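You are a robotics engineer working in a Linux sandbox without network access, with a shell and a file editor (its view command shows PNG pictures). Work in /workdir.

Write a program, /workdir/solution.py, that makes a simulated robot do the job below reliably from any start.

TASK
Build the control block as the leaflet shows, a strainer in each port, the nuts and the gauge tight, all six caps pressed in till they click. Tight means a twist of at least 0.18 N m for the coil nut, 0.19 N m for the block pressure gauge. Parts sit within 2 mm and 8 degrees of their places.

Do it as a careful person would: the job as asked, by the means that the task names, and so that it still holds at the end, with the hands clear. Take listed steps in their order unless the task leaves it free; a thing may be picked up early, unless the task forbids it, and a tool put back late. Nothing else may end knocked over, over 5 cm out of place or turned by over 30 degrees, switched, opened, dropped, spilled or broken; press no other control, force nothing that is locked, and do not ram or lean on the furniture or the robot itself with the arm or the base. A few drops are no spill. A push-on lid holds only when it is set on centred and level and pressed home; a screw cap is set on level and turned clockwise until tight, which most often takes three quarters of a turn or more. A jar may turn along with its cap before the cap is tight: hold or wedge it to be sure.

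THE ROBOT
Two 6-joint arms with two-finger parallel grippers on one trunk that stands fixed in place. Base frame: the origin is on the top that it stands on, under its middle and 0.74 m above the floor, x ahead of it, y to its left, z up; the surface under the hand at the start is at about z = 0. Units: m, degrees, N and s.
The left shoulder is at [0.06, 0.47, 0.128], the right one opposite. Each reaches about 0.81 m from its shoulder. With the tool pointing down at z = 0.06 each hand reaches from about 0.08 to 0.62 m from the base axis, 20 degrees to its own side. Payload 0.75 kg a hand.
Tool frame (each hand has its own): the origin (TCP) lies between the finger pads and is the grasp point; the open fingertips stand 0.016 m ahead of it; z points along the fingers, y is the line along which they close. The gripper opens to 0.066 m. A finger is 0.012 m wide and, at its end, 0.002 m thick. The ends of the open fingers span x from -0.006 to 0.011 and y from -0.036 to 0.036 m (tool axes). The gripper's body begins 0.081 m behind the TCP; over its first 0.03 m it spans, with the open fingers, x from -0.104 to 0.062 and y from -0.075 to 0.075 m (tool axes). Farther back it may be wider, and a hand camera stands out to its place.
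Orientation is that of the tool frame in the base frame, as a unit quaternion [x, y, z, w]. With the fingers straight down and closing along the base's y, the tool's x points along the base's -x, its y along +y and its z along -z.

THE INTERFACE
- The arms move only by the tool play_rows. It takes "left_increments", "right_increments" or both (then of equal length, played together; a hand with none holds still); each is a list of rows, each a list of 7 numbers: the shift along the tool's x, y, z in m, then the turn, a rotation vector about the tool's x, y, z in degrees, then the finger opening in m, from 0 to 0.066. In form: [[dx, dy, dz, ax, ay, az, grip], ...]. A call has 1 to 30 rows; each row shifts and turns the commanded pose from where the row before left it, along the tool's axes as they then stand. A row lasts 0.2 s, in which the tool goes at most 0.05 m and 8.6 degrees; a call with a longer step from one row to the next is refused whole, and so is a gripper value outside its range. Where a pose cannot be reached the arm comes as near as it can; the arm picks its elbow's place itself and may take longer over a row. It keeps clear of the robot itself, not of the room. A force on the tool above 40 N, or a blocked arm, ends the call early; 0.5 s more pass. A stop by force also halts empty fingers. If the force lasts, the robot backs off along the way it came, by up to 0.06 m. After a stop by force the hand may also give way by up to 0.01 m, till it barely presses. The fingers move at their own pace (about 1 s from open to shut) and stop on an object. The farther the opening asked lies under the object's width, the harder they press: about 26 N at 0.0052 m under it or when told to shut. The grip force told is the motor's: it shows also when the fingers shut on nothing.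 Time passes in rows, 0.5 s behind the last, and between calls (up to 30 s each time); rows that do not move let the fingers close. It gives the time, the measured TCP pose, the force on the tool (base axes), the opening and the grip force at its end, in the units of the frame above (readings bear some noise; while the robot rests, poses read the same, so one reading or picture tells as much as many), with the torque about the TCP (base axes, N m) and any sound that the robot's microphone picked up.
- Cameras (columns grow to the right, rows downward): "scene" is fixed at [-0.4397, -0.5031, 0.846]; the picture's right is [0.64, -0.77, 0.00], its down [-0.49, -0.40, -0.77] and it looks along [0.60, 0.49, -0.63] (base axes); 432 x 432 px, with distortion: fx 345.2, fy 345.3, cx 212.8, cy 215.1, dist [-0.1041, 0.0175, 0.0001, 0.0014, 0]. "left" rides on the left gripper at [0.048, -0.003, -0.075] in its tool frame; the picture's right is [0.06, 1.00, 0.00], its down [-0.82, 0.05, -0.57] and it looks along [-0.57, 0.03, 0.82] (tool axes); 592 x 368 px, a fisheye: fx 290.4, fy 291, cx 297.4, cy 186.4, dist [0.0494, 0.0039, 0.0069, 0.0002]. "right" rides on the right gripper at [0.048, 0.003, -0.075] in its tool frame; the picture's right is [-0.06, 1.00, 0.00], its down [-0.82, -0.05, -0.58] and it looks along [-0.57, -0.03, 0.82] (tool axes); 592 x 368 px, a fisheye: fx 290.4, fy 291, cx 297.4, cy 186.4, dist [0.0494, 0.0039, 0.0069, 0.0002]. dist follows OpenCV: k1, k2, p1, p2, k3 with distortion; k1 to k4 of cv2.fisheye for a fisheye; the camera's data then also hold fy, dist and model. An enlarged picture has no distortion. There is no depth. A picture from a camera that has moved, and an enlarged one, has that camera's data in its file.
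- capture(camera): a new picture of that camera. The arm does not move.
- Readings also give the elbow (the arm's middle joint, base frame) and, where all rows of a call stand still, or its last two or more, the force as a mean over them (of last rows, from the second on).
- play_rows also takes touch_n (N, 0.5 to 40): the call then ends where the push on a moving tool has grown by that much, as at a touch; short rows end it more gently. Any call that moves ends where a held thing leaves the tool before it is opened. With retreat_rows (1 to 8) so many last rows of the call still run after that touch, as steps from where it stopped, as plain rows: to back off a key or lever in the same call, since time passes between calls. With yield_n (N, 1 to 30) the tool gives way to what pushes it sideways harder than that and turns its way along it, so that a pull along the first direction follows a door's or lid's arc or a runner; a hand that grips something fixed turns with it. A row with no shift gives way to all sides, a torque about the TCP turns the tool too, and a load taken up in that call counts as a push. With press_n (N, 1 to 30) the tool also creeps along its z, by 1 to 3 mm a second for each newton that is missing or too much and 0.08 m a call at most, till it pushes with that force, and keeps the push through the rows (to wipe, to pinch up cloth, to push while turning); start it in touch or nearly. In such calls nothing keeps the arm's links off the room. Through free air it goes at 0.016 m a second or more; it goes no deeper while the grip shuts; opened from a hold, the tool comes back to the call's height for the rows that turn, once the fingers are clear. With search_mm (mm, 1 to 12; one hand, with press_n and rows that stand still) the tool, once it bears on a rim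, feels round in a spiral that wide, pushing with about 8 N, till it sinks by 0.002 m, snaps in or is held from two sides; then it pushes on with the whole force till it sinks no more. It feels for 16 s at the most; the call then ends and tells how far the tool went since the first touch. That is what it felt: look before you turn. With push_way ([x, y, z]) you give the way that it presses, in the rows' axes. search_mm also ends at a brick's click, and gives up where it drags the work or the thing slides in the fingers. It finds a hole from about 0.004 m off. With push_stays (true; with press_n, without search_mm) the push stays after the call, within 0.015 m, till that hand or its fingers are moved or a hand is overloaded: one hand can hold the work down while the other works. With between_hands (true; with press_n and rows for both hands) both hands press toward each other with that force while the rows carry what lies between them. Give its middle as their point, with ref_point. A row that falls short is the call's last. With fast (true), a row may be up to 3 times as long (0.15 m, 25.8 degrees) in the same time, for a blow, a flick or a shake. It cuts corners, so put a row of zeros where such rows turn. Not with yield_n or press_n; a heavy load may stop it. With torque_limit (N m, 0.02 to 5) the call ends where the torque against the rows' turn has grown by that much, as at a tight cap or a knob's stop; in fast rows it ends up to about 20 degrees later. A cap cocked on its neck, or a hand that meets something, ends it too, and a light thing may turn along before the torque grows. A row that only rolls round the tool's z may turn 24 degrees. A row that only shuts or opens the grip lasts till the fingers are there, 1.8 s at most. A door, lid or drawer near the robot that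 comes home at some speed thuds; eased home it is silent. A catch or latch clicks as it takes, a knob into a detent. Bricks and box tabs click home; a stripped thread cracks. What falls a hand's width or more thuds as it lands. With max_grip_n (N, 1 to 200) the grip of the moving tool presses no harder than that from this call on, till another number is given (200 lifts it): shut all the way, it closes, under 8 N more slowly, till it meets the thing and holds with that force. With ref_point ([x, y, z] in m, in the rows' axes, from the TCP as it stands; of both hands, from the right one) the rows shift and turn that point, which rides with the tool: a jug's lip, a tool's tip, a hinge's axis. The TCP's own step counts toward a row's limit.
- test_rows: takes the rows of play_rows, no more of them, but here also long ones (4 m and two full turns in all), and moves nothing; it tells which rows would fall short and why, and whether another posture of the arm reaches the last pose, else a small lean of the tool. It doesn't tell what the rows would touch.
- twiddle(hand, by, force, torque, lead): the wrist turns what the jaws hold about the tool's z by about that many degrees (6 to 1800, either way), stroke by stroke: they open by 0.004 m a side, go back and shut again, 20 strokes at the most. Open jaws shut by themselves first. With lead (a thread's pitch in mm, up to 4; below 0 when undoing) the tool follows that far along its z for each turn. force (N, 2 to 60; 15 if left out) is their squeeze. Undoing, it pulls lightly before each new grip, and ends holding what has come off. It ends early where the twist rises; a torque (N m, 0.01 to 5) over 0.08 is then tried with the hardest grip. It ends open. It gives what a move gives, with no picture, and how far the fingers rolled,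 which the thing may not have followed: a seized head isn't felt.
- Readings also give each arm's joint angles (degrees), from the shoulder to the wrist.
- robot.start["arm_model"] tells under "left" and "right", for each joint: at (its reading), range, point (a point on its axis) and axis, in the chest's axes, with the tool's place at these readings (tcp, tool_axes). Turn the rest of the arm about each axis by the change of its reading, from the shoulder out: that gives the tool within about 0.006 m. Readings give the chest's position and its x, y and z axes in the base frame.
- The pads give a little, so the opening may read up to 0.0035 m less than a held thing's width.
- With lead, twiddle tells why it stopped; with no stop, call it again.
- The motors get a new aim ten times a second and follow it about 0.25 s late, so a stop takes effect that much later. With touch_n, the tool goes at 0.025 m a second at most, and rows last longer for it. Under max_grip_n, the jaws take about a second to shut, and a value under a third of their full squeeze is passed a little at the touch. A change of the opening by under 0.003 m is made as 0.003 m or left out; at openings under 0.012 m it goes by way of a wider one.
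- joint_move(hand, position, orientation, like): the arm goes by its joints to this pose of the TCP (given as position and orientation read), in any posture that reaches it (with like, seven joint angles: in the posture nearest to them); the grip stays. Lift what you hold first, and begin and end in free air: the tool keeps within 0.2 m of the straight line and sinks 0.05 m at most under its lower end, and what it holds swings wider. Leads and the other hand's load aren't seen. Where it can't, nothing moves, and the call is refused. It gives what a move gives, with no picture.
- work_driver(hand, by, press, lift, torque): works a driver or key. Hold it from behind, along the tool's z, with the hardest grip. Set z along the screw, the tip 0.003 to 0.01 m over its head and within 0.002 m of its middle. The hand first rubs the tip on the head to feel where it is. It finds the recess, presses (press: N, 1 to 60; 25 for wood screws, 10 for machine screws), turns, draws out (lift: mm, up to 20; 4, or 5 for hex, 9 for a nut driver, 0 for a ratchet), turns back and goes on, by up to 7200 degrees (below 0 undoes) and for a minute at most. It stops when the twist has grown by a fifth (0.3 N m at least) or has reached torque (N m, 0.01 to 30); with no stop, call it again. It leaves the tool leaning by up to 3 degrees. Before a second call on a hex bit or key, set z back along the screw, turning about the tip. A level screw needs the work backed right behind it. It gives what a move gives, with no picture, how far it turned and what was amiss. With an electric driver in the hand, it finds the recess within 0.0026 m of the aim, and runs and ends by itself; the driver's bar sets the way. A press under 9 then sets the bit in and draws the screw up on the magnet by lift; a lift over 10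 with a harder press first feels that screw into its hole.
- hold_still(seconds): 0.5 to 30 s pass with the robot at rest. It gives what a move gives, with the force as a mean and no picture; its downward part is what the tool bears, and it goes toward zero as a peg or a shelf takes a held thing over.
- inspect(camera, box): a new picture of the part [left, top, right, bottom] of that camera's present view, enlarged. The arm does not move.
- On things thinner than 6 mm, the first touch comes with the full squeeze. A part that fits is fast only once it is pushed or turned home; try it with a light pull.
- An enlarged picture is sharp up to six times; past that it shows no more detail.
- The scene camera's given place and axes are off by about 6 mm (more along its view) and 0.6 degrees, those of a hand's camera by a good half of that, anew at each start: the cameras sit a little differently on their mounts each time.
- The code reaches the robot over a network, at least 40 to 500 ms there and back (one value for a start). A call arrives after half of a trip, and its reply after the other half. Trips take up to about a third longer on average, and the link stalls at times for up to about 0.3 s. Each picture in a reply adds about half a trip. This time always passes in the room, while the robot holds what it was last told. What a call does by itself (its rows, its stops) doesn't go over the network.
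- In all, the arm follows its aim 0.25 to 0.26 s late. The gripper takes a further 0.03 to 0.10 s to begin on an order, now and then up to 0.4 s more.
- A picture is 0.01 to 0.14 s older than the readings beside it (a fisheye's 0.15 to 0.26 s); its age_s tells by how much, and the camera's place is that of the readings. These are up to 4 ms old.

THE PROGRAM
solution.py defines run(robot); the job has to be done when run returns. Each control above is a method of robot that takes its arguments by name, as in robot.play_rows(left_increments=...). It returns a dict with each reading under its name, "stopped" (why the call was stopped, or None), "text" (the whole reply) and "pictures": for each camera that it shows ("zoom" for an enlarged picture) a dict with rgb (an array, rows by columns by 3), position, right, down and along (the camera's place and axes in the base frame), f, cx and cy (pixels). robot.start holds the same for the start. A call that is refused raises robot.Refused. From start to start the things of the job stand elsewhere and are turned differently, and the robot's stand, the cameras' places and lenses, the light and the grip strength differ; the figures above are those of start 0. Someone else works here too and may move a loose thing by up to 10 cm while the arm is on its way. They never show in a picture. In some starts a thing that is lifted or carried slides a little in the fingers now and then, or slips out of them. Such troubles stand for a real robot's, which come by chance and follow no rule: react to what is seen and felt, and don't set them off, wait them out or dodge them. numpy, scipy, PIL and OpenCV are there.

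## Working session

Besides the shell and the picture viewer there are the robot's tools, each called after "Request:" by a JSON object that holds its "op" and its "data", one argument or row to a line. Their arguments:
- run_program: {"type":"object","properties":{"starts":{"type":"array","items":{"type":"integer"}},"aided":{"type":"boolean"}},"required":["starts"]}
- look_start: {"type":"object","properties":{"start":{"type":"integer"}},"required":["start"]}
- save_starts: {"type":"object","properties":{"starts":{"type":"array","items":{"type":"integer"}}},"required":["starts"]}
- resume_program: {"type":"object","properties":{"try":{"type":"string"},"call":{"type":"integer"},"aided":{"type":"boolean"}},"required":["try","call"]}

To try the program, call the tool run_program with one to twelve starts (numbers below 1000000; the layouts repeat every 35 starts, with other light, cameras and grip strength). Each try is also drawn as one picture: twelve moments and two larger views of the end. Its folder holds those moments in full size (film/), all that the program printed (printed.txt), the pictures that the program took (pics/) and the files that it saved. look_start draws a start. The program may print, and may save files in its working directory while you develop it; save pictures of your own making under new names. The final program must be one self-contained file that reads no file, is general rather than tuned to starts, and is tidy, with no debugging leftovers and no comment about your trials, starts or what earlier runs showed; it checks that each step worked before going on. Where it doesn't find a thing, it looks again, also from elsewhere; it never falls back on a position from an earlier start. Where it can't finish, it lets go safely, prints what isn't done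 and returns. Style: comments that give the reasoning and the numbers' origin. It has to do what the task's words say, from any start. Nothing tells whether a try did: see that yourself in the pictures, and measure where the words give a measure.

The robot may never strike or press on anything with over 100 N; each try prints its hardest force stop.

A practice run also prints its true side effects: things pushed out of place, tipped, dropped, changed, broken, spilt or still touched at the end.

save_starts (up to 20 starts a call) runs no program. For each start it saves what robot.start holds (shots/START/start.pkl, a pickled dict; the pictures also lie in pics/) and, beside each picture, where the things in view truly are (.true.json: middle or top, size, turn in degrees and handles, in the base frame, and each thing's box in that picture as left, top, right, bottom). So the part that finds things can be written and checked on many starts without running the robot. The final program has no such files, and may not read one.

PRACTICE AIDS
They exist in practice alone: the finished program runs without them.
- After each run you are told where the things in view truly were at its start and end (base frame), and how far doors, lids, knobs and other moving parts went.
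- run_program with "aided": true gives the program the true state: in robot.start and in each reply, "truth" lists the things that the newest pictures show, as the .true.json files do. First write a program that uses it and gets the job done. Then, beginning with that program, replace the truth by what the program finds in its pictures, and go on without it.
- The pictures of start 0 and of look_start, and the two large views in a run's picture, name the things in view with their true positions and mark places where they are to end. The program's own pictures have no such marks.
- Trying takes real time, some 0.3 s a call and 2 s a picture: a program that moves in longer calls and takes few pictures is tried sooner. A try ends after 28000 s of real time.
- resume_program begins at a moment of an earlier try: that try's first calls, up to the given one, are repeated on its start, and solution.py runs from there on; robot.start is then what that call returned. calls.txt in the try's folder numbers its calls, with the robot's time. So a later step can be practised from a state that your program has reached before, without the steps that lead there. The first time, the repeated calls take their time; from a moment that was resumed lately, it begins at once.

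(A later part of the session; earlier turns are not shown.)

Request:
{"op": "run_program", "data": {
  "starts": [32,33,34,55,56,57,58,59,60,61,62,63],
  "aided": false
}}

```text
start 32: the program ran to its end; ended at 1589 s after 970 calls; force stops 0; side effects: none; picture: runs/035_start32/film.png
truly, at the start (base frame, m): coil spacer middle [0.334, 0.311, 0.005], turned 27.0 degrees; valve coil middle [0.249, 0.265, 0.022], turned -166.0 degrees; port strainer middle [0.321, -0.251, 0.011], turned -118.0 degrees; coil spacer middle [0.187, 0.079, 0.005], turned -128.0 degrees; valve coil middle [0.248, 0.129, 0.022], turned 1.0 degrees; port strainer middle [0.094, -0.086, 0.011], turned -60.0 degrees; coil spacer middle [0.006, 0.177, 0.005], turned -79.0 degrees; valve coil middle [0.14, 0.338, 0.022], turned -111.0 degrees; port strainer middle [0.131, -0.081, 0.011], turned -177.0 degrees; coil nut middle [0.145, -0.209, 0.007], turned -119.0 degrees; terminal cap middle [0.22, -0.42, 0.01], turned -118.0 degrees; block port cap middle [0.349, -0.105, 0.012], turned 29.0 degrees; coil nut middle [0.402, 0.232, 0.007], turned -157.0 degrees; terminal cap middle [0.11, -0.315, 0.01], turned 75.0 degrees; block port cap middle [0.174, -0.275, 0.012], turned -150.0 degrees; coil nut middle [0.353, 0.036, 0.007], turned 178.0 degrees
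truly, at the end (base frame, m): coil spacer middle [0.295, -0.049, 0.07], turned 6.0 degrees; valve coil middle [0.284, -0.049, 0.096], turned -91.0 degrees; coil spacer middle [0.295, -0.115, 0.07], turned 82.0 degrees; valve coil middle [0.284, -0.115, 0.096], turned -90.0 degrees; port strainer middle [0.234, -0.082, 0.036], turned 2.0 degrees; coil spacer middle [0.295, 0.015, 0.07], turned 11.0 degrees; valve coil middle [0.284, 0.015, 0.096], turned -90.0 degrees; port strainer middle [0.234, -0.018, 0.036], turned -100.0 degrees; coil nut middle [0.295, -0.115, 0.125], turned -81.0 degrees; terminal cap middle [0.264, -0.049, 0.106], turned -107.0 degrees; block port cap middle [0.234, -0.083, 0.061], turned -21.0 degrees; coil nut middle [0.295, 0.015, 0.125], turned 152.0 degrees; terminal cap middle [0.264, 0.015, 0.106], turned -18.0 degrees; block port cap middle [0.234, -0.018, 0.061], turned -130.0 degrees; coil nut middle [0.295, -0.05, 0.125], turned -15.0 degrees; terminal cap middle [0.264, -0.115, 0.106], turned -52.0 degrees

start 33: the program ran to its end; ended at 1714 s after 963 calls; force stops 0; side effects: none; picture: runs/035_start33/film.png
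truly, at the start (base frame, m): coil spacer middle [0.112, 0.329, 0.005], turned -140.0 degrees; valve coil middle [0.202, 0.07, 0.022], turned -17.0 degrees; port strainer middle [0.251, -0.147, 0.011], turned 81.0 degrees; coil spacer middle [0.186, 0.438, 0.005], turned -11.0 degrees; valve coil middle [0.421, 0.116, 0.022], turned 42.0 degrees; port strainer middle [0.296, -0.223, 0.011], turned -116.0 degrees; coil spacer middle [0.128, 0.123, 0.005], turned 170.0 degrees; valve coil middle [0.398, 0.266, 0.022], turned 2.0 degrees; port strainer middle [0.432, 0.027, 0.011], turned -155.0 degrees; coil nut middle [0.276, 0.276, 0.007], turned -160.0 degrees; terminal cap middle [0.299, -0.109, 0.01], turned -66.0 degrees; block port cap middle [0.491, -0.152, 0.012], turned 15.0 degrees; coil nut middle [0.193, 0.305, 0.007], turned -7.0 degrees; terminal cap middle [0.122, 0.01, 0.01], turned 125.0 degrees; block port cap middle [0.158, -0.094, 0.012], turned -36.0 degrees; coil nut middle [0.196, 0.184, 0.007], turned -14.0 degrees
truly, at the end (base frame, m): coil spacer middle [0.345, 0.1, 0.07], turned 91.0 degrees; valve coil middle [0.333, 0.1, 0.096], turned -90.0 degrees; port strainer middle [0.284, 0.003, 0.036], turned -58.0 degrees; coil spacer middle [0.345, 0.035, 0.07], turned 179.0 degrees; valve coil middle [0.333, 0.165, 0.096], turned -91.0 degrees; port strainer middle [0.284, 0.068, 0.036], turned -44.0 degrees; coil spacer middle [0.345, 0.165, 0.07], turned -180.0 degrees; valve coil middle [0.333, 0.035, 0.096], turned -90.0 degrees; coil nut middle [0.345, 0.1, 0.125], turned -109.0 degrees; terminal cap middle [0.313, 0.035, 0.106], turned -9.0 degrees; block port cap middle [0.284, 0.002, 0.061], turned -105.0 degrees; coil nut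 middle [0.345, 0.035, 0.125], turned -98.0 degrees; terminal cap middle [0.313, 0.165, 0.106], turned 9.0 degrees; block port cap middle [0.284, 0.132, 0.061], turned -125.0 degrees; coil nut middle [0.345, 0.165, 0.125], turned 106.0 degrees; terminal cap middle [0.313, 0.101, 0.106], turned -3.0 degrees
terminal cap: stopped in row 4 (left hand): the held thing left the tool; the commanded pose is now the measured one

start 34: the program ran to its end; ended at 1869 s after 1111 calls; force stops 0; side effects: none; picture: runs/035_start34/film.png
truly, at the start (base frame, m): coil spacer middle [0.209, 0.156, 0.005], turned -169.0 degrees; valve coil middle [0.18, 0.05, 0.022], turned 28.0 degrees; port strainer middle [0.415, -0.162, 0.011], turned 11.0 degrees; coil spacer middle [0.074, 0.193, 0.005], turned 100.0 degrees; valve coil middle [0.367, 0.33, 0.022], turned 36.0 degrees; port strainer middle [0.172, -0.046, 0.011], turned 87.0 degrees; coil spacer middle [0.418, 0.173, 0.005], turned -164.0 degrees; valve coil middle [0.276, 0.172, 0.022], turned -148.0 degrees; port strainer middle [0.217, -0.255, 0.011], turned -20.0 degrees; coil nut middle [0.37, 0.237, 0.007], turned -71.0 degrees; terminal cap middle [0.244, 0.005, 0.01], turned 91.0 degrees; block port cap middle [0.104, -0.328, 0.012], turned 70.0 degrees; coil nut middle [0.15, 0.158, 0.007], turned 59.0 degrees; terminal cap middle [0.09, -0.136, 0.01], turned 35.0 degrees; block port cap middle [0.384, -0.5, 0.012], turned -48.0 degrees; coil nut middle [0.494, 0.302, 0.007], turned -47.0 degrees
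truly, at the end (base frame, m): coil spacer middle [0.345, 0.0, 0.07], turned -180.0 degrees; valve coil middle [0.333, -0.065, 0.096], turned -90.0 degrees; port strainer middle [0.284, -0.032, 0.036], turned -170.0 degrees; valve coil middle [0.334, 0.065, 0.096], turned -90.0 degrees; port strainer middle [0.284, 0.032, 0.036], turned -105.0 degrees; coil spacer middle [0.345, -0.065, 0.07], turned -174.0 degrees; valve coil middle [0.333, 0.0, 0.096], turned -90.0 degrees; port strainer middle [0.284, -0.098, 0.036], turned 79.0 degrees; coil nut middle [0.345, -0.065, 0.125], turned 61.0 degrees; terminal cap middle [0.314, 0.065, 0.106], turned 56.0 degrees; block port cap middle [0.284, -0.033, 0.061], turned -71.0 degrees; coil nut middle [0.345, 0.065, 0.125], turned -99.0 degrees; terminal cap middle [0.313, 0.001, 0.106], turned 7.0 degrees; block port cap middle [0.284, -0.098, 0.061], turned -6.0 degrees; coil nut middle [0.345, 0.0, 0.125], turned -25.0 degrees; terminal cap middle [0.313, -0.065, 0.106], turned -14.0 degrees
gauge: the gauge is not as it was seen before
spacer: the spacer is not as it was seen before
spacer: the spacer is not as it was seen before
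nut: stopped in row 8 (left hand): the held thing left the tool; the commanded pose is now the measured one

start 55: the program ran to its end; ended at 4825 s after 2399 calls; force stops 0; side effects: none; picture: runs/035_start55/film.png
truly, at the start (base frame, m): coil spacer middle [0.082, 0.22, 0.005], turned 160.0 degrees; valve coil middle [0.413, -0.031, 0.022], turned 22.0 degrees; port strainer middle [0.433, -0.148, 0.011], turned 123.0 degrees; coil spacer middle [0.281, 0.164, 0.005], turned 56.0 degrees; valve coil middle [0.216, 0.151, 0.022], turned -152.0 degrees; port strainer middle [0.219, -0.113, 0.011], turned -2.0 degrees; coil spacer middle [0.405, 0.098, 0.005], turned -6.0 degrees; valve coil middle [0.175, 0.261, 0.022], turned -3.0 degrees; port strainer middle [0.144, -0.36, 0.011], turned 70.0 degrees; coil nut middle [0.205, 0.002, 0.007], turned -92.0 degrees; terminal cap middle [0.137, -0.137, 0.01], turned 164.0 degrees; block port cap middle [0.143, -0.285, 0.012], turned -167.0 degrees; coil nut middle [0.221, -0.042, 0.007], turned 179.0 degrees; terminal cap middle [0.479, -0.41, 0.01], turned 139.0 degrees; block port cap middle [0.289, -0.434, 0.012], turned 41.0 degrees; coil nut middle [0.195, 0.369, 0.007], turned -97.0 degrees
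truly, at the end (base frame, m): coil spacer middle [0.345, 0.065, 0.07], turned 10.0 degrees; valve coil middle [0.333, -0.064, 0.096], turned -96.0 degrees; coil spacer middle [0.345, 0.0, 0.07], turned 166.0 degrees; valve coil middle [0.334, 0.065, 0.096], turned -90.0 degrees; port strainer middle [0.284, 0.033, 0.036], turned -149.0 degrees; coil spacer middle [0.345, -0.065, 0.07], turned 123.0 degrees; valve coil middle [0.334, 0.0, 0.096], turned -90.0 degrees; port strainer middle [0.284, -0.097, 0.036], turned -102.0 degrees; coil nut middle [0.345, 0.065, 0.125], turned -36.0 degrees; terminal cap middle [0.137, -0.137, 0.01], turned 164.0 degrees; block port cap middle [0.284, -0.098, 0.061], turned 143.0 degrees; coil nut middle [0.345, -0.065, 0.125], turned 128.0 degrees; terminal cap middle [0.479, -0.41, 0.01], turned 139.0 degrees; block port cap middle [0.284, -0.033, 0.061], turned 20.0 degrees; coil nut middle [0.345, 0.0, 0.125], turned 130.0 degrees; terminal cap middle [0.45, -0.226, 0.01], turned -84.0 degrees
coil: no room for the hand at the coil
coil: no grip gets one to its place
nut: stopped in row 6 (right hand): the held thing left the tool; the commanded pose is now the measured one
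nut: the nut turns without getting tight
nut: the nut turns without getting tight
nut: the nut turns without getting tight
nut: the nut turns without getting tight
nut: the nut turns without getting tight
nut: the nut turns without getting tight
nut: the nut turns without getting tight
nut: the nut turns without getting tight
nut: the nut turns without getting tight
nut: the nut turns without getting tight
nut: the nut turns without getting tight
nut: the nut turns without getting tight
nut: the nut turns without getting tight
nut: the nut turns without getting tight
not done: 1 of 3 nut(s)
not done: 3 of 3 terminal cap(s)

start 56: the program ran to its end; ended at 1739 s after 1000 calls; force stops 0; side effects: none; picture: runs/035_start56/film.png
truly, at the start (base frame, m): coil spacer middle [0.231, -0.085, 0.005], turned -159.0 degrees; valve coil middle [0.485, 0.288, 0.022], turned 170.0 degrees; port strainer middle [0.227, -0.222, 0.011], turned 29.0 degrees; coil spacer middle [0.15, -0.075, 0.005], turned -92.0 degrees; valve coil middle [0.011, 0.176, 0.022], turned 33.0 degrees; port strainer middle [0.179, -0.284, 0.011], turned -40.0 degrees; coil spacer middle [0.266, 0.174, 0.005], turned -15.0 degrees; valve coil middle [0.495, 0.389, 0.022], turned 32.0 degrees; port strainer middle [0.212, -0.35, 0.011], turned 38.0 degrees; coil nut middle [0.418, 0.158, 0.007], turned 127.0 degrees; terminal cap middle [0.19, -0.403, 0.01], turned 89.0 degrees; block port cap middle [0.114, -0.221, 0.012], turned 61.0 degrees; coil nut middle [0.366, 0.329, 0.007], turned 120.0 degrees; terminal cap middle [0.285, -0.231, 0.01], turned 170.0 degrees; block port cap middle [0.214, -0.019, 0.012], turned -119.0 degrees; coil nut middle [0.157, 0.231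, 0.007], turned 56.0 degrees
truly, at the end (base frame, m): coil spacer middle [0.345, 0.0, 0.07], turned -139.0 degrees; valve coil middle [0.334, -0.065, 0.096], turned -90.0 degrees; port strainer middle [0.284, -0.033, 0.036], turned -83.0 degrees; coil spacer middle [0.345, -0.065, 0.07], turned -142.0 degrees; valve coil middle [0.334, 0.0, 0.096], turned -90.0 degrees; port strainer middle [0.284, -0.098, 0.036], turned -162.0 degrees; coil spacer middle [0.346, 0.065, 0.07], turned -82.0 degrees; valve coil middle [0.334, 0.065, 0.096], turned -90.0 degrees; port strainer middle [0.284, 0.032, 0.036], turned 11.0 degrees; coil nut middle [0.345, 0.0, 0.125], turned -63.0 degrees; terminal cap middle [0.314, 0.001, 0.106], turned -161.0 degrees; block port cap middle [0.284, -0.098, 0.061], turned 21.0 degrees; coil nut middle [0.345, -0.065, 0.125], turned -97.0 degrees; terminal cap middle [0.314, -0.065, 0.106], turned -177.0 degrees; block port cap middle [0.284, 0.032, 0.061], turned 71.0 degrees; coil nut middle [0.345, 0.065, 0.125], turned 125.0 degrees
coil: the coil has slid in the fingers
coil: the coil has slid in the fingers

start 57: the program ran to its end; ended at 1811 s after 993 calls; force stops 0; side effects: none; picture: runs/035_start57/film.png
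truly, at the start (base frame, m): coil spacer middle [0.489, 0.34, 0.005], turned 4.0 degrees; valve coil middle [0.227, 0.456, 0.022], turned -74.0 degrees; port strainer middle [0.445, 0.043, 0.011], turned 159.0 degrees; coil spacer middle [0.24, 0.248, 0.005], turned -26.0 degrees; valve coil middle [0.334, 0.264, 0.022], turned 71.0 degrees; port strainer middle [0.245, -0.062, 0.011], turned -39.0 degrees; coil spacer middle [0.099, 0.151, 0.005], turned -9.0 degrees; valve coil middle [0.205, 0.357, 0.022], turned -72.0 degrees; port strainer middle [0.259, -0.196, 0.011], turned 171.0 degrees; coil nut middle [0.429, 0.396, 0.007], turned -118.0 degrees; terminal cap middle [0.447, -0.238, 0.01], turned -160.0 degrees; block port cap middle [0.166, 0.06, 0.012], turned 130.0 degrees; coil nut middle [0.406, 0.483, 0.007], turned -88.0 degrees; terminal cap middle [0.213, -0.151, 0.01], turned 7.0 degrees; block port cap middle [0.409, -0.055, 0.012], turned -80.0 degrees; coil nut middle [0.208, 0.109, 0.007], turned -83.0 degrees
truly, at the end (base frame, m): coil spacer middle [0.345, 0.1, 0.07], turned -6.0 degrees; valve coil middle [0.333, 0.165, 0.096], turned -90.0 degrees; port strainer middle [0.284, 0.132, 0.036], turned 180.0 degrees; coil spacer middle [0.345, 0.165, 0.07], turned 15.0 degrees; valve coil middle [0.333, 0.035, 0.096], turned -90.0 degrees; valve coil middle [0.334, 0.1, 0.096], turned -91.0 degrees; coil nut middle [0.345, 0.035, 0.125], turned 37.0 degrees; terminal cap middle [0.314, 0.1, 0.106], turned -9.0 degrees; block port cap middle [0.284, 0.133, 0.061], turned 80.0 degrees; coil nut middle [0.345, 0.165, 0.125], turned -72.0 degrees; terminal cap middle [0.313, 0.035, 0.106], turned 0.0 degrees; block port cap middle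 [0.284, 0.068, 0.061], turned 141.0 degrees; coil nut middle [0.345, 0.1, 0.125], turned -86.0 degrees; terminal cap middle [0.313, 0.165, 0.106], turned 11.0 degrees; block port cap middle [0.284, 0.003, 0.061], turned -62.0 degrees; block pressure gauge middle [0.345, -0.032, 0.069], turned -63.0 degrees
gauge: the gauge is not as it was seen before
gauge: the gauge has slid in the fingers

start 58: the program ran to its end; ended at 1783 s after 1066 calls; force stops 0; side effects: none; picture: runs/035_start58/film.png
truly, at the start (base frame, m): coil spacer middle [0.435, 0.111, 0.005], turned 103.0 degrees; valve coil middle [0.107, -0.008, 0.022], turned 29.0 degrees; port strainer middle [0.403, -0.066, 0.011], turned 126.0 degrees; coil spacer middle [0.221, 0.153, 0.005], turned -50.0 degrees; valve coil middle [0.288, 0.173, 0.022], turned -174.0 degrees; port strainer middle [0.17, -0.132, 0.011], turned 78.0 degrees; coil spacer middle [0.168, 0.306, 0.005], turned 147.0 degrees; valve coil middle [0.295, 0.305, 0.022], turned -122.0 degrees; port strainer middle [0.345, -0.461, 0.011], turned -2.0 degrees; coil nut middle [0.182, 0.03, 0.007], turned -61.0 degrees; terminal cap middle [0.43, -0.3, 0.01], turned 51.0 degrees; block port cap middle [0.052, -0.225, 0.012], turned 14.0 degrees; coil nut middle [0.369, 0.366, 0.007], turned 49.0 degrees; terminal cap middle [0.242, -0.043, 0.01], turned 65.0 degrees; block port cap middle [0.216, -0.361, 0.012], turned 5.0 degrees; coil nut middle [0.224, 0.261, 0.007], turned 68.0 degrees
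truly, at the end (base frame, m): coil spacer middle [0.345, 0.065, 0.07], turned -46.0 degrees; valve coil middle [0.333, -0.065, 0.096], turned -90.0 degrees; port strainer middle [0.284, -0.097, 0.036], turned -8.0 degrees; coil spacer middle [0.345, -0.065, 0.07], turned -140.0 degrees; valve coil middle [0.333, 0.0, 0.096], turned -90.0 degrees; port strainer middle [0.284, 0.033, 0.036], turned -145.0 degrees; coil spacer middle [0.345, 0.0, 0.07], turned -123.0 degrees; valve coil middle [0.334, 0.065, 0.096], turned -90.0 degrees; coil nut middle [0.345, -0.065, 0.125], turned 138.0 degrees; terminal cap middle [0.314, 0.065, 0.106], turned 6.0 degrees; block port cap middle [0.284, -0.098, 0.061], turned 94.0 degrees; coil nut middle [0.345, 0.065, 0.125], turned -141.0 degrees; terminal cap middle [0.313, 0.0, 0.106], turned -60.0 degrees; block port cap middle [0.284, -0.033, 0.061], turned -77.0 degrees; coil nut middle [0.345, 0.0, 0.125], turned 68.0 degrees; terminal cap middle [0.313, -0.065, 0.106], turned -13.0 degrees
gauge: stopped in row 8 (right hand): the held thing left the tool; the commanded pose is now the measured one
terminal cap: stopped in row 5 (left hand): the held thing left the tool; the commanded pose is now the measured one

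start 59: the program ran to its end; ended at 1611 s after 967 calls; force stops 0; side effects: none; picture: runs/035_start59/film.png
truly, at the start (base frame, m): coil spacer middle [0.204, -0.028, 0.005], turned 114.0 degrees; valve coil middle [0.404, -0.029, 0.022], turned -166.0 degrees; port strainer middle [0.398, -0.162, 0.011], turned 95.0 degrees; coil spacer middle [0.397, 0.355, 0.005], turned -163.0 degrees; valve coil middle [0.212, 0.182, 0.022], turned 101.0 degrees; port strainer middle [0.088, -0.094, 0.011], turned 161.0 degrees; coil spacer middle [0.51, 0.375, 0.005], turned -44.0 degrees; valve coil middle [0.083, 0.301, 0.022], turned -6.0 degrees; port strainer middle [0.171, -0.218, 0.011], turned 104.0 degrees; coil nut middle [0.188, -0.086, 0.007], turned -87.0 degrees; terminal cap middle [0.21, -0.321, 0.01], turned -14.0 degrees; block port cap middle [0.231, 0.078, 0.012], turned -150.0 degrees; coil nut middle [0.338, 0.24, 0.007], turned 47.0 degrees; terminal cap middle [0.398, -0.109, 0.01], turned 133.0 degrees; block port cap middle [0.206, -0.14, 0.012], turned -167.0 degrees; coil nut middle [0.326, 0.456, 0.007], turned -178.0 degrees
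truly, at the end (base frame, m): coil spacer middle [0.345, -0.065, 0.07], turned 23.0 degrees; valve coil middle [0.334, -0.065, 0.096], turned -91.0 degrees; port strainer middle [0.284, -0.098, 0.036], turned 97.0 degrees; coil spacer middle [0.345, -0.001, 0.07], turned 118.0 degrees; valve coil middle [0.334, 0.065, 0.096], turned -90.0 degrees; valve coil middle [0.333, 0.0, 0.096], turned -90.0 degrees; port strainer middle [0.284, 0.033, 0.036], turned -164.0 degrees; coil nut middle [0.345, -0.065, 0.125], turned 60.0 degrees; terminal cap middle [0.314, -0.065, 0.106], turned 170.0 degrees; block port cap middle [0.284, 0.032, 0.061], turned -40.0 degrees; coil nut middle [0.345, 0.0, 0.125], turned -97.0 degrees; terminal cap middle [0.313, 0.0, 0.106], turned -31.0 degrees; block port cap middle [0.284, -0.033, 0.061], turned 61.0 degrees; coil nut middle [0.345, 0.065, 0.125], turned -101.0 degrees; terminal cap middle [0.314, 0.065, 0.106], turned 31.0 degrees; block port cap middle [0.284, -0.098, 0.061], turned -173.0 degrees

start 60: the program ran to its end; ended at 1546 s after 952 calls; force stops 0; side effects: none; picture: runs/035_start60/film.png
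truly, at the start (base frame, m): coil spacer middle [0.158, 0.059, 0.005], turned 126.0 degrees; valve coil middle [0.425, 0.239, 0.022], turned 77.0 degrees; port strainer middle [0.399, 0.051, 0.011], turned 76.0 degrees; coil spacer middle [0.171, 0.278, 0.005], turned 103.0 degrees; valve coil middle [0.324, 0.367, 0.022], turned -151.0 degrees; port strainer middle [0.172, -0.234, 0.011], turned 20.0 degrees; coil spacer middle [0.146, 0.356, 0.005], turned 176.0 degrees; valve coil middle [0.228, 0.544, 0.022], turned -94.0 degrees; port strainer middle [0.393, -0.236, 0.011], turned -11.0 degrees; coil nut middle [0.206, 0.415, 0.007], turned 159.0 degrees; terminal cap middle [0.216, 0.142, 0.01], turned -43.0 degrees; block port cap middle [0.423, -0.07, 0.012], turned 54.0 degrees; coil nut middle [0.381, 0.465, 0.007], turned 128.0 degrees; terminal cap middle [0.178, -0.086, 0.01], turned 115.0 degrees; block port cap middle [0.326, -0.389, 0.012], turned -41.0 degrees; coil nut middle [0.145, 0.182, 0.007], turned -46.0 degrees
truly, at the end (base frame, m): coil spacer middle [0.345, 0.1, 0.07], turned -124.0 degrees; valve coil middle [0.334, 0.165, 0.096], turned -91.0 degrees; port strainer middle [0.284, 0.133, 0.036], turned 152.0 degrees; coil spacer middle [0.345, 0.165, 0.07], turned -104.0 degrees; valve coil middle [0.333, 0.035, 0.096], turned -90.0 degrees; port strainer middle [0.284, 0.003, 0.036], turned 170.0 degrees; coil spacer middle [0.345, 0.035, 0.07], turned 47.0 degrees; valve coil middle [0.333, 0.1, 0.096], turned -90.0 degrees; port strainer middle [0.284, 0.068, 0.036], turned -100.0 degrees; coil nut middle [0.345, 0.1, 0.125], turned -159.0 degrees; terminal cap middle [0.313, 0.035, 0.106], turned -173.0 degrees; block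 port cap middle [0.284, 0.067, 0.061], turned -46.0 degrees; coil nut middle [0.345, 0.035, 0.125], turned 118.0 degrees; terminal cap middle [0.314, 0.166, 0.106], turned 99.0 degrees; block port cap middle [0.284, 0.002, 0.061], turned -132.0 degrees; coil nut middle [0.345, 0.165, 0.125], turned -7.0 degrees

start 61: the program ran to its end; ended at 1816 s after 1025 calls; force stops 0; side effects: none; picture: runs/035_start61/film.png
truly, at the start (base frame, m): coil spacer middle [0.36, 0.299, 0.005], turned 145.0 degrees; valve coil middle [0.179, 0.155, 0.022], turned 26.0 degrees; port strainer middle [0.434, -0.102, 0.011], turned -4.0 degrees; coil spacer middle [0.285, 0.256, 0.005], turned 131.0 degrees; valve coil middle [0.089, 0.246, 0.022], turned 153.0 degrees; port strainer middle [0.504, -0.243, 0.011], turned 16.0 degrees; coil spacer middle [0.422, 0.054, 0.005], turned -11.0 degrees; valve coil middle [0.544, 0.345, 0.022], turned -45.0 degrees; port strainer middle [0.565, -0.215, 0.011], turned -123.0 degrees; coil nut middle [0.336, 0.378, 0.007], turned 161.0 degrees; terminal cap middle [0.428, 0.006, 0.01], turned -64.0 degrees; block port cap middle [0.274, -0.161, 0.012], turned 119.0 degrees; coil nut middle [0.548, 0.451, 0.007], turned -124.0 degrees; terminal cap middle [0.466, -0.238, 0.01], turned -165.0 degrees; block port cap middle [0.077, -0.234, 0.012], turned 48.0 degrees; coil nut middle [0.245, 0.322, 0.007], turned -22.0 degrees
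truly, at the end (base frame, m): coil spacer middle [0.345, 0.035, 0.07], turned -74.0 degrees; valve coil middle [0.334, 0.035, 0.096], turned -91.0 degrees; port strainer middle [0.284, 0.003, 0.036], turned -152.0 degrees; coil spacer middle [0.345, 0.165, 0.07], turned 49.0 degrees; valve coil middle [0.334, 0.1, 0.096], turned -90.0 degrees; port strainer middle [0.284, 0.132, 0.036], turned -133.0 degrees; coil spacer middle [0.345, 0.099, 0.07], turned 118.0 degrees; valve coil middle [0.334, 0.165, 0.096], turned -90.0 degrees; coil nut middle [0.345, 0.035, 0.125], turned -108.0 degrees; terminal cap middle [0.314, 0.035, 0.106], turned 11.0 degrees; block port cap middle [0.284, 0.002, 0.061], turned 29.0 degrees; coil nut middle [0.345, 0.165, 0.125], turned 82.0 degrees; terminal cap middle [0.314, 0.165, 0.106], turned 11.0 degrees; block port cap middle [0.284, 0.068, 0.061], turned 108.0 degrees; coil nut middle [0.345, 0.1, 0.125], turned -145.0 degrees; terminal cap middle [0.314, 0.1, 0.106], turned -15.0 degrees
spacer: the spacer is not as it was seen before

start 62: the program ran to its end; ended at 1887 s after 1026 calls; force stops 0; side effects: none; picture: runs/035_start62/film.png
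truly, at the start (base frame, m): coil spacer middle [0.209, 0.066, 0.005], turned -128.0 degrees; valve coil middle [0.219, 0.461, 0.022], turned 119.0 degrees; port strainer middle [0.204, -0.169, 0.011], turned 109.0 degrees; coil spacer middle [0.192, 0.346, 0.005], turned -165.0 degrees; valve coil middle [0.287, 0.196, 0.022], turned 144.0 degrees; port strainer middle [0.419, -0.311, 0.011], turned 36.0 degrees; coil spacer middle [0.124, 0.033, 0.005], turned 38.0 degrees; valve coil middle [0.079, 0.285, 0.022], turned 61.0 degrees; port strainer middle [0.28, -0.46, 0.011], turned -48.0 degrees; coil nut middle [0.16, 0.231, 0.007], turned -38.0 degrees; terminal cap middle [0.448, -0.351, 0.01], turned 171.0 degrees; block port cap middle [0.136, -0.034, 0.012], turned -103.0 degrees; coil nut middle [0.178, 0.14, 0.007], turned 78.0 degrees; terminal cap middle [0.426, -0.124, 0.01], turned -170.0 degrees; block port cap middle [0.145, -0.171, 0.012], turned -163.0 degrees; coil nut middle [0.391, 0.353, 0.007], turned 146.0 degrees
truly, at the end (base frame, m): coil spacer middle [0.345, 0.0, 0.07], turned 172.0 degrees; valve coil middle [0.333, 0.0, 0.096], turned -91.0 degrees; port strainer middle [0.284, -0.098, 0.036], turned -104.0 degrees; coil spacer middle [0.345, 0.064, 0.07], turned -75.0 degrees; valve coil middle [0.334, 0.064, 0.096], turned -90.0 degrees; port strainer middle [0.284, 0.033, 0.036], turned -20.0 degrees; coil spacer middle [0.345, -0.065, 0.07], turned 77.0 degrees; valve coil middle [0.333, -0.065, 0.096], turned -92.0 degrees; port strainer middle [0.284, -0.032, 0.036], turned -32.0 degrees; coil nut middle [0.345, 0.065, 0.125], turned 170.0 degrees; terminal cap middle [0.314, 0.065, 0.106], turned -120.0 degrees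; block port cap middle [0.284, 0.032, 0.061], turned 86.0 degrees; coil nut middle [0.345, -0.065, 0.125], turned 106.0 degrees; terminal cap middle [0.313, 0.0, 0.106], turned -26.0 degrees; block port cap middle [0.284, -0.098, 0.061], turned 55.0 degrees; coil nut middle [0.345, 0.0, 0.125], turned 176.0 degrees
strainer: the strainer is not as it was seen before
port cap: the port cap is not as it was seen before

start 63: the program ran to its end; ended at 1677 s after 988 calls; force stops 0; side effects: none; picture: runs/035_start63/film.png
truly, at the start (base frame, m): coil spacer middle [0.18, 0.125, 0.005], turned 29.0 degrees; valve coil middle [0.424, 0.086, 0.022], turned -97.0 degrees; port strainer middle [0.213, -0.308, 0.011], turned -127.0 degrees; coil spacer middle [0.064, 0.266, 0.005], turned -9.0 degrees; valve coil middle [0.283, 0.326, 0.022], turned 165.0 degrees; port strainer middle [0.143, -0.001, 0.011], turned 136.0 degrees; coil spacer middle [0.138, 0.269, 0.005], turned -2.0 degrees; valve coil middle [0.368, 0.481, 0.022], turned 6.0 degrees; port strainer middle [0.184, 0.075, 0.011], turned -74.0 degrees; coil nut middle [0.312, 0.401, 0.007], turned 116.0 degrees; terminal cap middle [0.224, -0.02, 0.01], turned -101.0 degrees; block port cap middle [0.284, -0.138, 0.012], turned 28.0 degrees; coil nut middle [0.223, 0.206, 0.007], turned 53.0 degrees; terminal cap middle [0.222, -0.121, 0.01], turned 73.0 degrees; block port cap middle [0.183, -0.228, 0.012], turned -93.0 degrees; coil nut middle [0.061, 0.141, 0.007], turned 76.0 degrees
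truly, at the end (base frame, m): coil spacer middle [0.345, 0.035, 0.07], turned -141.0 degrees; valve coil middle [0.333, 0.165, 0.096], turned -91.0 degrees; valve coil middle [0.334, 0.1, 0.096], turned -91.0 degrees; port strainer middle [0.284, 0.067, 0.036], turned -18.0 degrees; coil spacer middle [0.345, 0.1, 0.07], turned 148.0 degrees; valve coil middle [0.333, 0.035, 0.096], turned -90.0 degrees; port strainer middle [0.284, 0.133, 0.036], turned 169.0 degrees; coil nut middle [0.345, 0.1, 0.125], turned -66.0 degrees; terminal cap middle [0.314, 0.101, 0.106], turned 7.0 degrees; block port cap middle [0.284, 0.002, 0.061], turned -162.0 degrees; coil nut middle [0.345, 0.165, 0.125], turned 125.0 degrees; terminal cap middle [0.313, 0.165, 0.106], turned 25.0 degrees; block port cap middle [0.284, 0.067, 0.061], turned 118.0 degrees; coil nut middle [0.345, 0.035, 0.125], turned 48.0 degrees; terminal cap middle [0.313, 0.035, 0.106], turned 178.0 degrees; block port cap middle [0.284, 0.133, 0.061], turned 120.0 degrees
```

```bash
cd /workdir && md5sum solution.py tmp/solution_v8.py && wc -l solution.py && ls runs | tail -20 && ls runs/035_start55 && cat runs/035_start55/printed.txt
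```

```text
35aaee287a4c016e086ab7c1a9686919  solution.py
35aaee287a4c016e086ab7c1a9686919  tmp/solution_v8.py
2231 solution.py
031_start29
031_start30
031_start31
032_start24
033_start24
034_start20
034_start22
034_start23
035_start32
035_start33
035_start34
035_start55
035_start56
035_start57
035_start58
035_start59
035_start60
035_start61
035_start62
035_start63
calls.txt
film
film.png
pics
printed.txt
solution.py
coil: no room for the hand at the coil
coil: no grip gets one to its place
nut: stopped in row 6 (right hand): the held thing left the tool; the commanded pose is now the measured one
nut: the nut turns without getting tight
nut: the nut turns without getting tight
nut: the nut turns without getting tight
nut: the nut turns without getting tight
nut: the nut turns without getting tight
nut: the nut turns without getting tight
nut: the nut turns without getting tight
nut: the nut turns without getting tight
nut: the nut turns without getting tight
nut: the nut turns without getting tight
nut: the nut turns without getting tight
nut: the nut turns without getting tight
nut: the nut turns without getting tight
nut: the nut turns without getting tight
not done: 1 of 3 nut(s)
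not done: 3 of 3 terminal cap(s)
```

```bash
cd /workdir && ls dev/src && grep -n "def tighten" -A 110 dev/src/80_skills.py
```

```text
10_geom.py
20_vision.py
25_parts.py
30_arm.py
40_room.py
50_detect.py
60_bench.py
70_plan.py
80_skills.py
90_run.py
214:def tighten(bench, seat):
215-    """Screws a nut or the gauge home, stroke by stroke, by the last joint alone."""
216-    width, point = seat.shape.holds[0][1:3]
217-    # The soft arm sinks by up to 7 mm in a stroke; from this height the fingers' ends stay off the coil.
218-    arm, tool = upright_arm(bench, apply(seat.home, point + EZ * 5 * MM), width, bench.solids(seat.part))
219-    opening = width + 0.009
220-
221-    def poised(height):
222-        """The tool's pose at this height over its hold, with the last joint as it stands."""
223-        return arm.tool_at(np.r_[arm.joints_for(moved(tool, EZ * height))[:5], arm.q[5]])
224-
225-    def astray():
226-        """A grip that slips rolls sideways off the part."""
227-        return norm((arm.tool - tool)[:2, 3]) > 3 * MM
228-
229-    def take_hold(roll):
230-        """Grips anew at this angle of the last joint; returns the twist that its own friction shows."""
231-        if astray():
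232-            arm.rise(0.02)
233-            arm.hop(poised(0.014))
234-        arm.hop(poised(0.007))  # so that the way back drags nothing along
235-        arm.roll(roll - 6 * DEG - arm.q[5])
236-        m0 = arm.settle(poised(0), 0.7 * MM, 1.2 * MM)
237-        arm.roll(6 * DEG)
238-        idle = arm.twist
239-        arm.set_grip(0)
240-        note('hold', m0, arm.tries, 'idle%.2f w%.1f' % (idle, arm.width * 1e3))  #D
241-        if abs(arm.width - width) > 4 * MM:
242-            raise Setback(f"the fingers did not shut on the {seat.shape.name} as they should")
243-        return idle
244-
245-    def stroke():
246-        """Turns through the joint's whole range; returns whether the part resisted on the way."""
247-        take_hold(-STROKE)
248-        # The stop on torque comes about 0.3 s late; the big gauge, on which no grip slips, is turned slower.
249-        step, stopped = (11 if seat.shape is NUT else 5.5) * DEG, None
250-        while not (stopped or astray()) and arm.q[5] < STROKE - 8 * DEG:
251-            stopped = arm.roll(min(STROKE - arm.q[5], 29.9 * step), step, torque_limit=0.08)
252-        note('stroke', '%.0f° %.2f' % (arm.q[5] / DEG, arm.twist), apply(arm.tool, PAD) - apply(tool, PAD), stopped and 'stopped')  #D
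253-        arm.set_grip(opening)
254-        return stopped or astray()
255-
256-    def nip():
257-        """Turns on in steps of 2 degrees; returns the twist that two readings showed, in units of tight."""
258-        idle, twists = take_hold(-60 * DEG), [0, 0]
259-        while len(twists) < 22 and sorted(twists)[-2] < 1.5 and not astray():
260-            arm.roll(2 * DEG)
261-            twists.append((arm.twist - idle) / seat.twist)
262-        note('nip', [round(float(t * seat.twist), 2) for t in twists[2:]], apply(arm.tool, PAD) - apply(tool, PAD), arm.sounds)  #D
263-        arm.set_grip(opening)
264-        return sorted(twists)[-2]
265-
266-    bench.go(arm, within_reach(arm, moved(tool, EZ * 0.025)), opening)
267-    arm.glide(moved(tool, EZ * 4 * MM))
268-    # The joint's friction blurs the twist by about a quarter of what is asked for, so the aim is half
269-    # as much again. A weak grip slips before that; then three nips beyond the mark will do.
270-    nips = 0
271-    for _ in range(16):
272-        if nips or stroke():
273-            twist = nip()
274-            nips = nips + 1 if twist > 0.7 else 0
275-            if twist > 1.5 or nips >= 3 and twist > 1.1:
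276-                return arm.rise(0.03)
277-    raise Setback(f"the {seat.shape.name} turns without getting tight")
```

```bash
cd /workdir && wc -l runs/035_start55/calls.txt && head -c 3000 runs/035_start55/calls.txt && ls runs/035_start55/pics | wc -l && ls runs/035_start55/film
```

```text
2399 runs/035_start55/calls.txt
1 0.8 s joint_move
2 1.5 s joint_move
3 4.5 s play_rows
4 7.5 s play_rows
5 7.5 s inspect
6 9.2 s play_rows
7 9.2 s inspect
8 12.3 s play_rows
9 12.4 s inspect
10 16.0 s play_rows
11 16.1 s inspect
12 19.1 s play_rows
13 19.2 s inspect
14 23.3 s play_rows
15 23.4 s inspect
16 25.4 s play_rows
17 25.5 s inspect
18 29.6 s play_rows
19 29.7 s inspect
20 32.6 s play_rows
21 32.6 s inspect
22 37.1 s play_rows
23 37.2 s inspect
24 39.6 s play_rows
25 39.7 s inspect
26 43.6 s play_rows
27 47.1 s play_rows
28 47.2 s inspect
29 50.3 s play_rows
30 50.4 s inspect
31 54.2 s play_rows
32 54.2 s inspect
33 57.4 s play_rows
34 57.4 s inspect
35 61.5 s play_rows
36 61.6 s inspect
37 64.2 s play_rows
38 64.2 s inspect
39 68.4 s play_rows
40 68.4 s inspect
41 71.4 s play_rows
42 71.5 s inspect
43 76.0 s play_rows
44 76.0 s inspect
45 78.5 s play_rows
46 78.6 s inspect
47 82.2 s play_rows
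48 82.2 s inspect
49 84.7 s play_rows
50 84.7 s inspect
51 89.3 s play_rows
52 89.4 s inspect
53 93.2 s play_rows
54 95.2 s play_rows
55 95.2 s inspect
56 97.6 s play_rows
57 97.7 s inspect
58 102.8 s play_rows
59 102.8 s inspect
60 109.7 s play_rows
61 111.1 s play_rows
62 111.2 s inspect
63 114.8 s play_rows
64 114.8 s inspect
65 116.8 s play_rows
66 116.9 s inspect
67 120.7 s play_rows
68 124.5 s play_rows
69 124.5 s inspect
70 128.1 s play_rows
71 128.2 s inspect
72 132.3 s play_rows
73 132.3 s inspect
74 134.9 s play_rows
75 135.0 s inspect
76 141.6 s play_rows
77 143.4 s play_rows
78 145.9 s play_rows
79 146.0 s inspect
80 150.1 s play_rows
81 150.2 s inspect
82 155.9 s play_rows
83 156.0 s inspect
84 188.8 s play_rows
85 192.6 s play_rows
86 192.6 s inspect
87 192.9 s test_rows
88 194.7 s play_rows
89 195.4 s joint_move
90 196.4 s play_rows
91 197.2 s joint_move
92 198.2 s play_rows
93 200.5 s play_rows
94 200.6 s inspect
95 205.8 s play_rows
96 205.8 s inspect
97 206.8 s play_rows
98 207.6 s joint_move
99 208.4 s joint_move
100 209.2 s joint_move
101 210.0 s joint_move
102 211.5 s play_rows
103 212.5 s play_rows
104 214.7 s play_rows
105 214.7 s inspect
106 218.9 s play_rows
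107 218.9 s inspect
108 219.2 s test_rows
109 221.0 s play_rows
110 221.8 s joint_move
111 222.8 s play_rows
112 223.5 s joint_move
113 224.5 s play_rows
114 226.7 s play_rows
115 226.7 s inspect
116 233.4 s play_rows
117 235.2 s play_rows
118 235.2 s inspect
119 236.9 s play_rows
120 237.7 s joint_move
121 238.5 s joint_move
122 239.2 s joint_move
123 240.1 s joint_move
124 240.8 s joint_move
125 241.6 s joint_move
126 242.4 s joint_move
127 244.0 s play_rows
128 244.9 s play_rows
129 247.1 s play_rows
130 247.2 s inspect
131 253.7 s play_rows
132 253.7 s inspect
133 254.0 s test_rows
134 255.7 s play_rows
135 256.5 s joint_move
136 257.3 s joint_move
137 258.1 s joint_move
138 259.1 s play_rows
139 259.9 s joint_move
140 260.7 s joint_move
141 261.5 s joint_move
142 262.4 s play_rows
143 264.6 s play_rows
144 264.7 s inspect
145 272.0 s play_rows
146 273.3 s play_rows
147 273.4 s inspect
148 274.4 s228
00_0s.png
01_85s.png
02_223s.png
03_460s.png
04_883s.png
05_1207s.png
06_1659s.png
07_2261s.png
08_3093s.png
09_3613s.png
10_4223s.png
11_4825s.png
```

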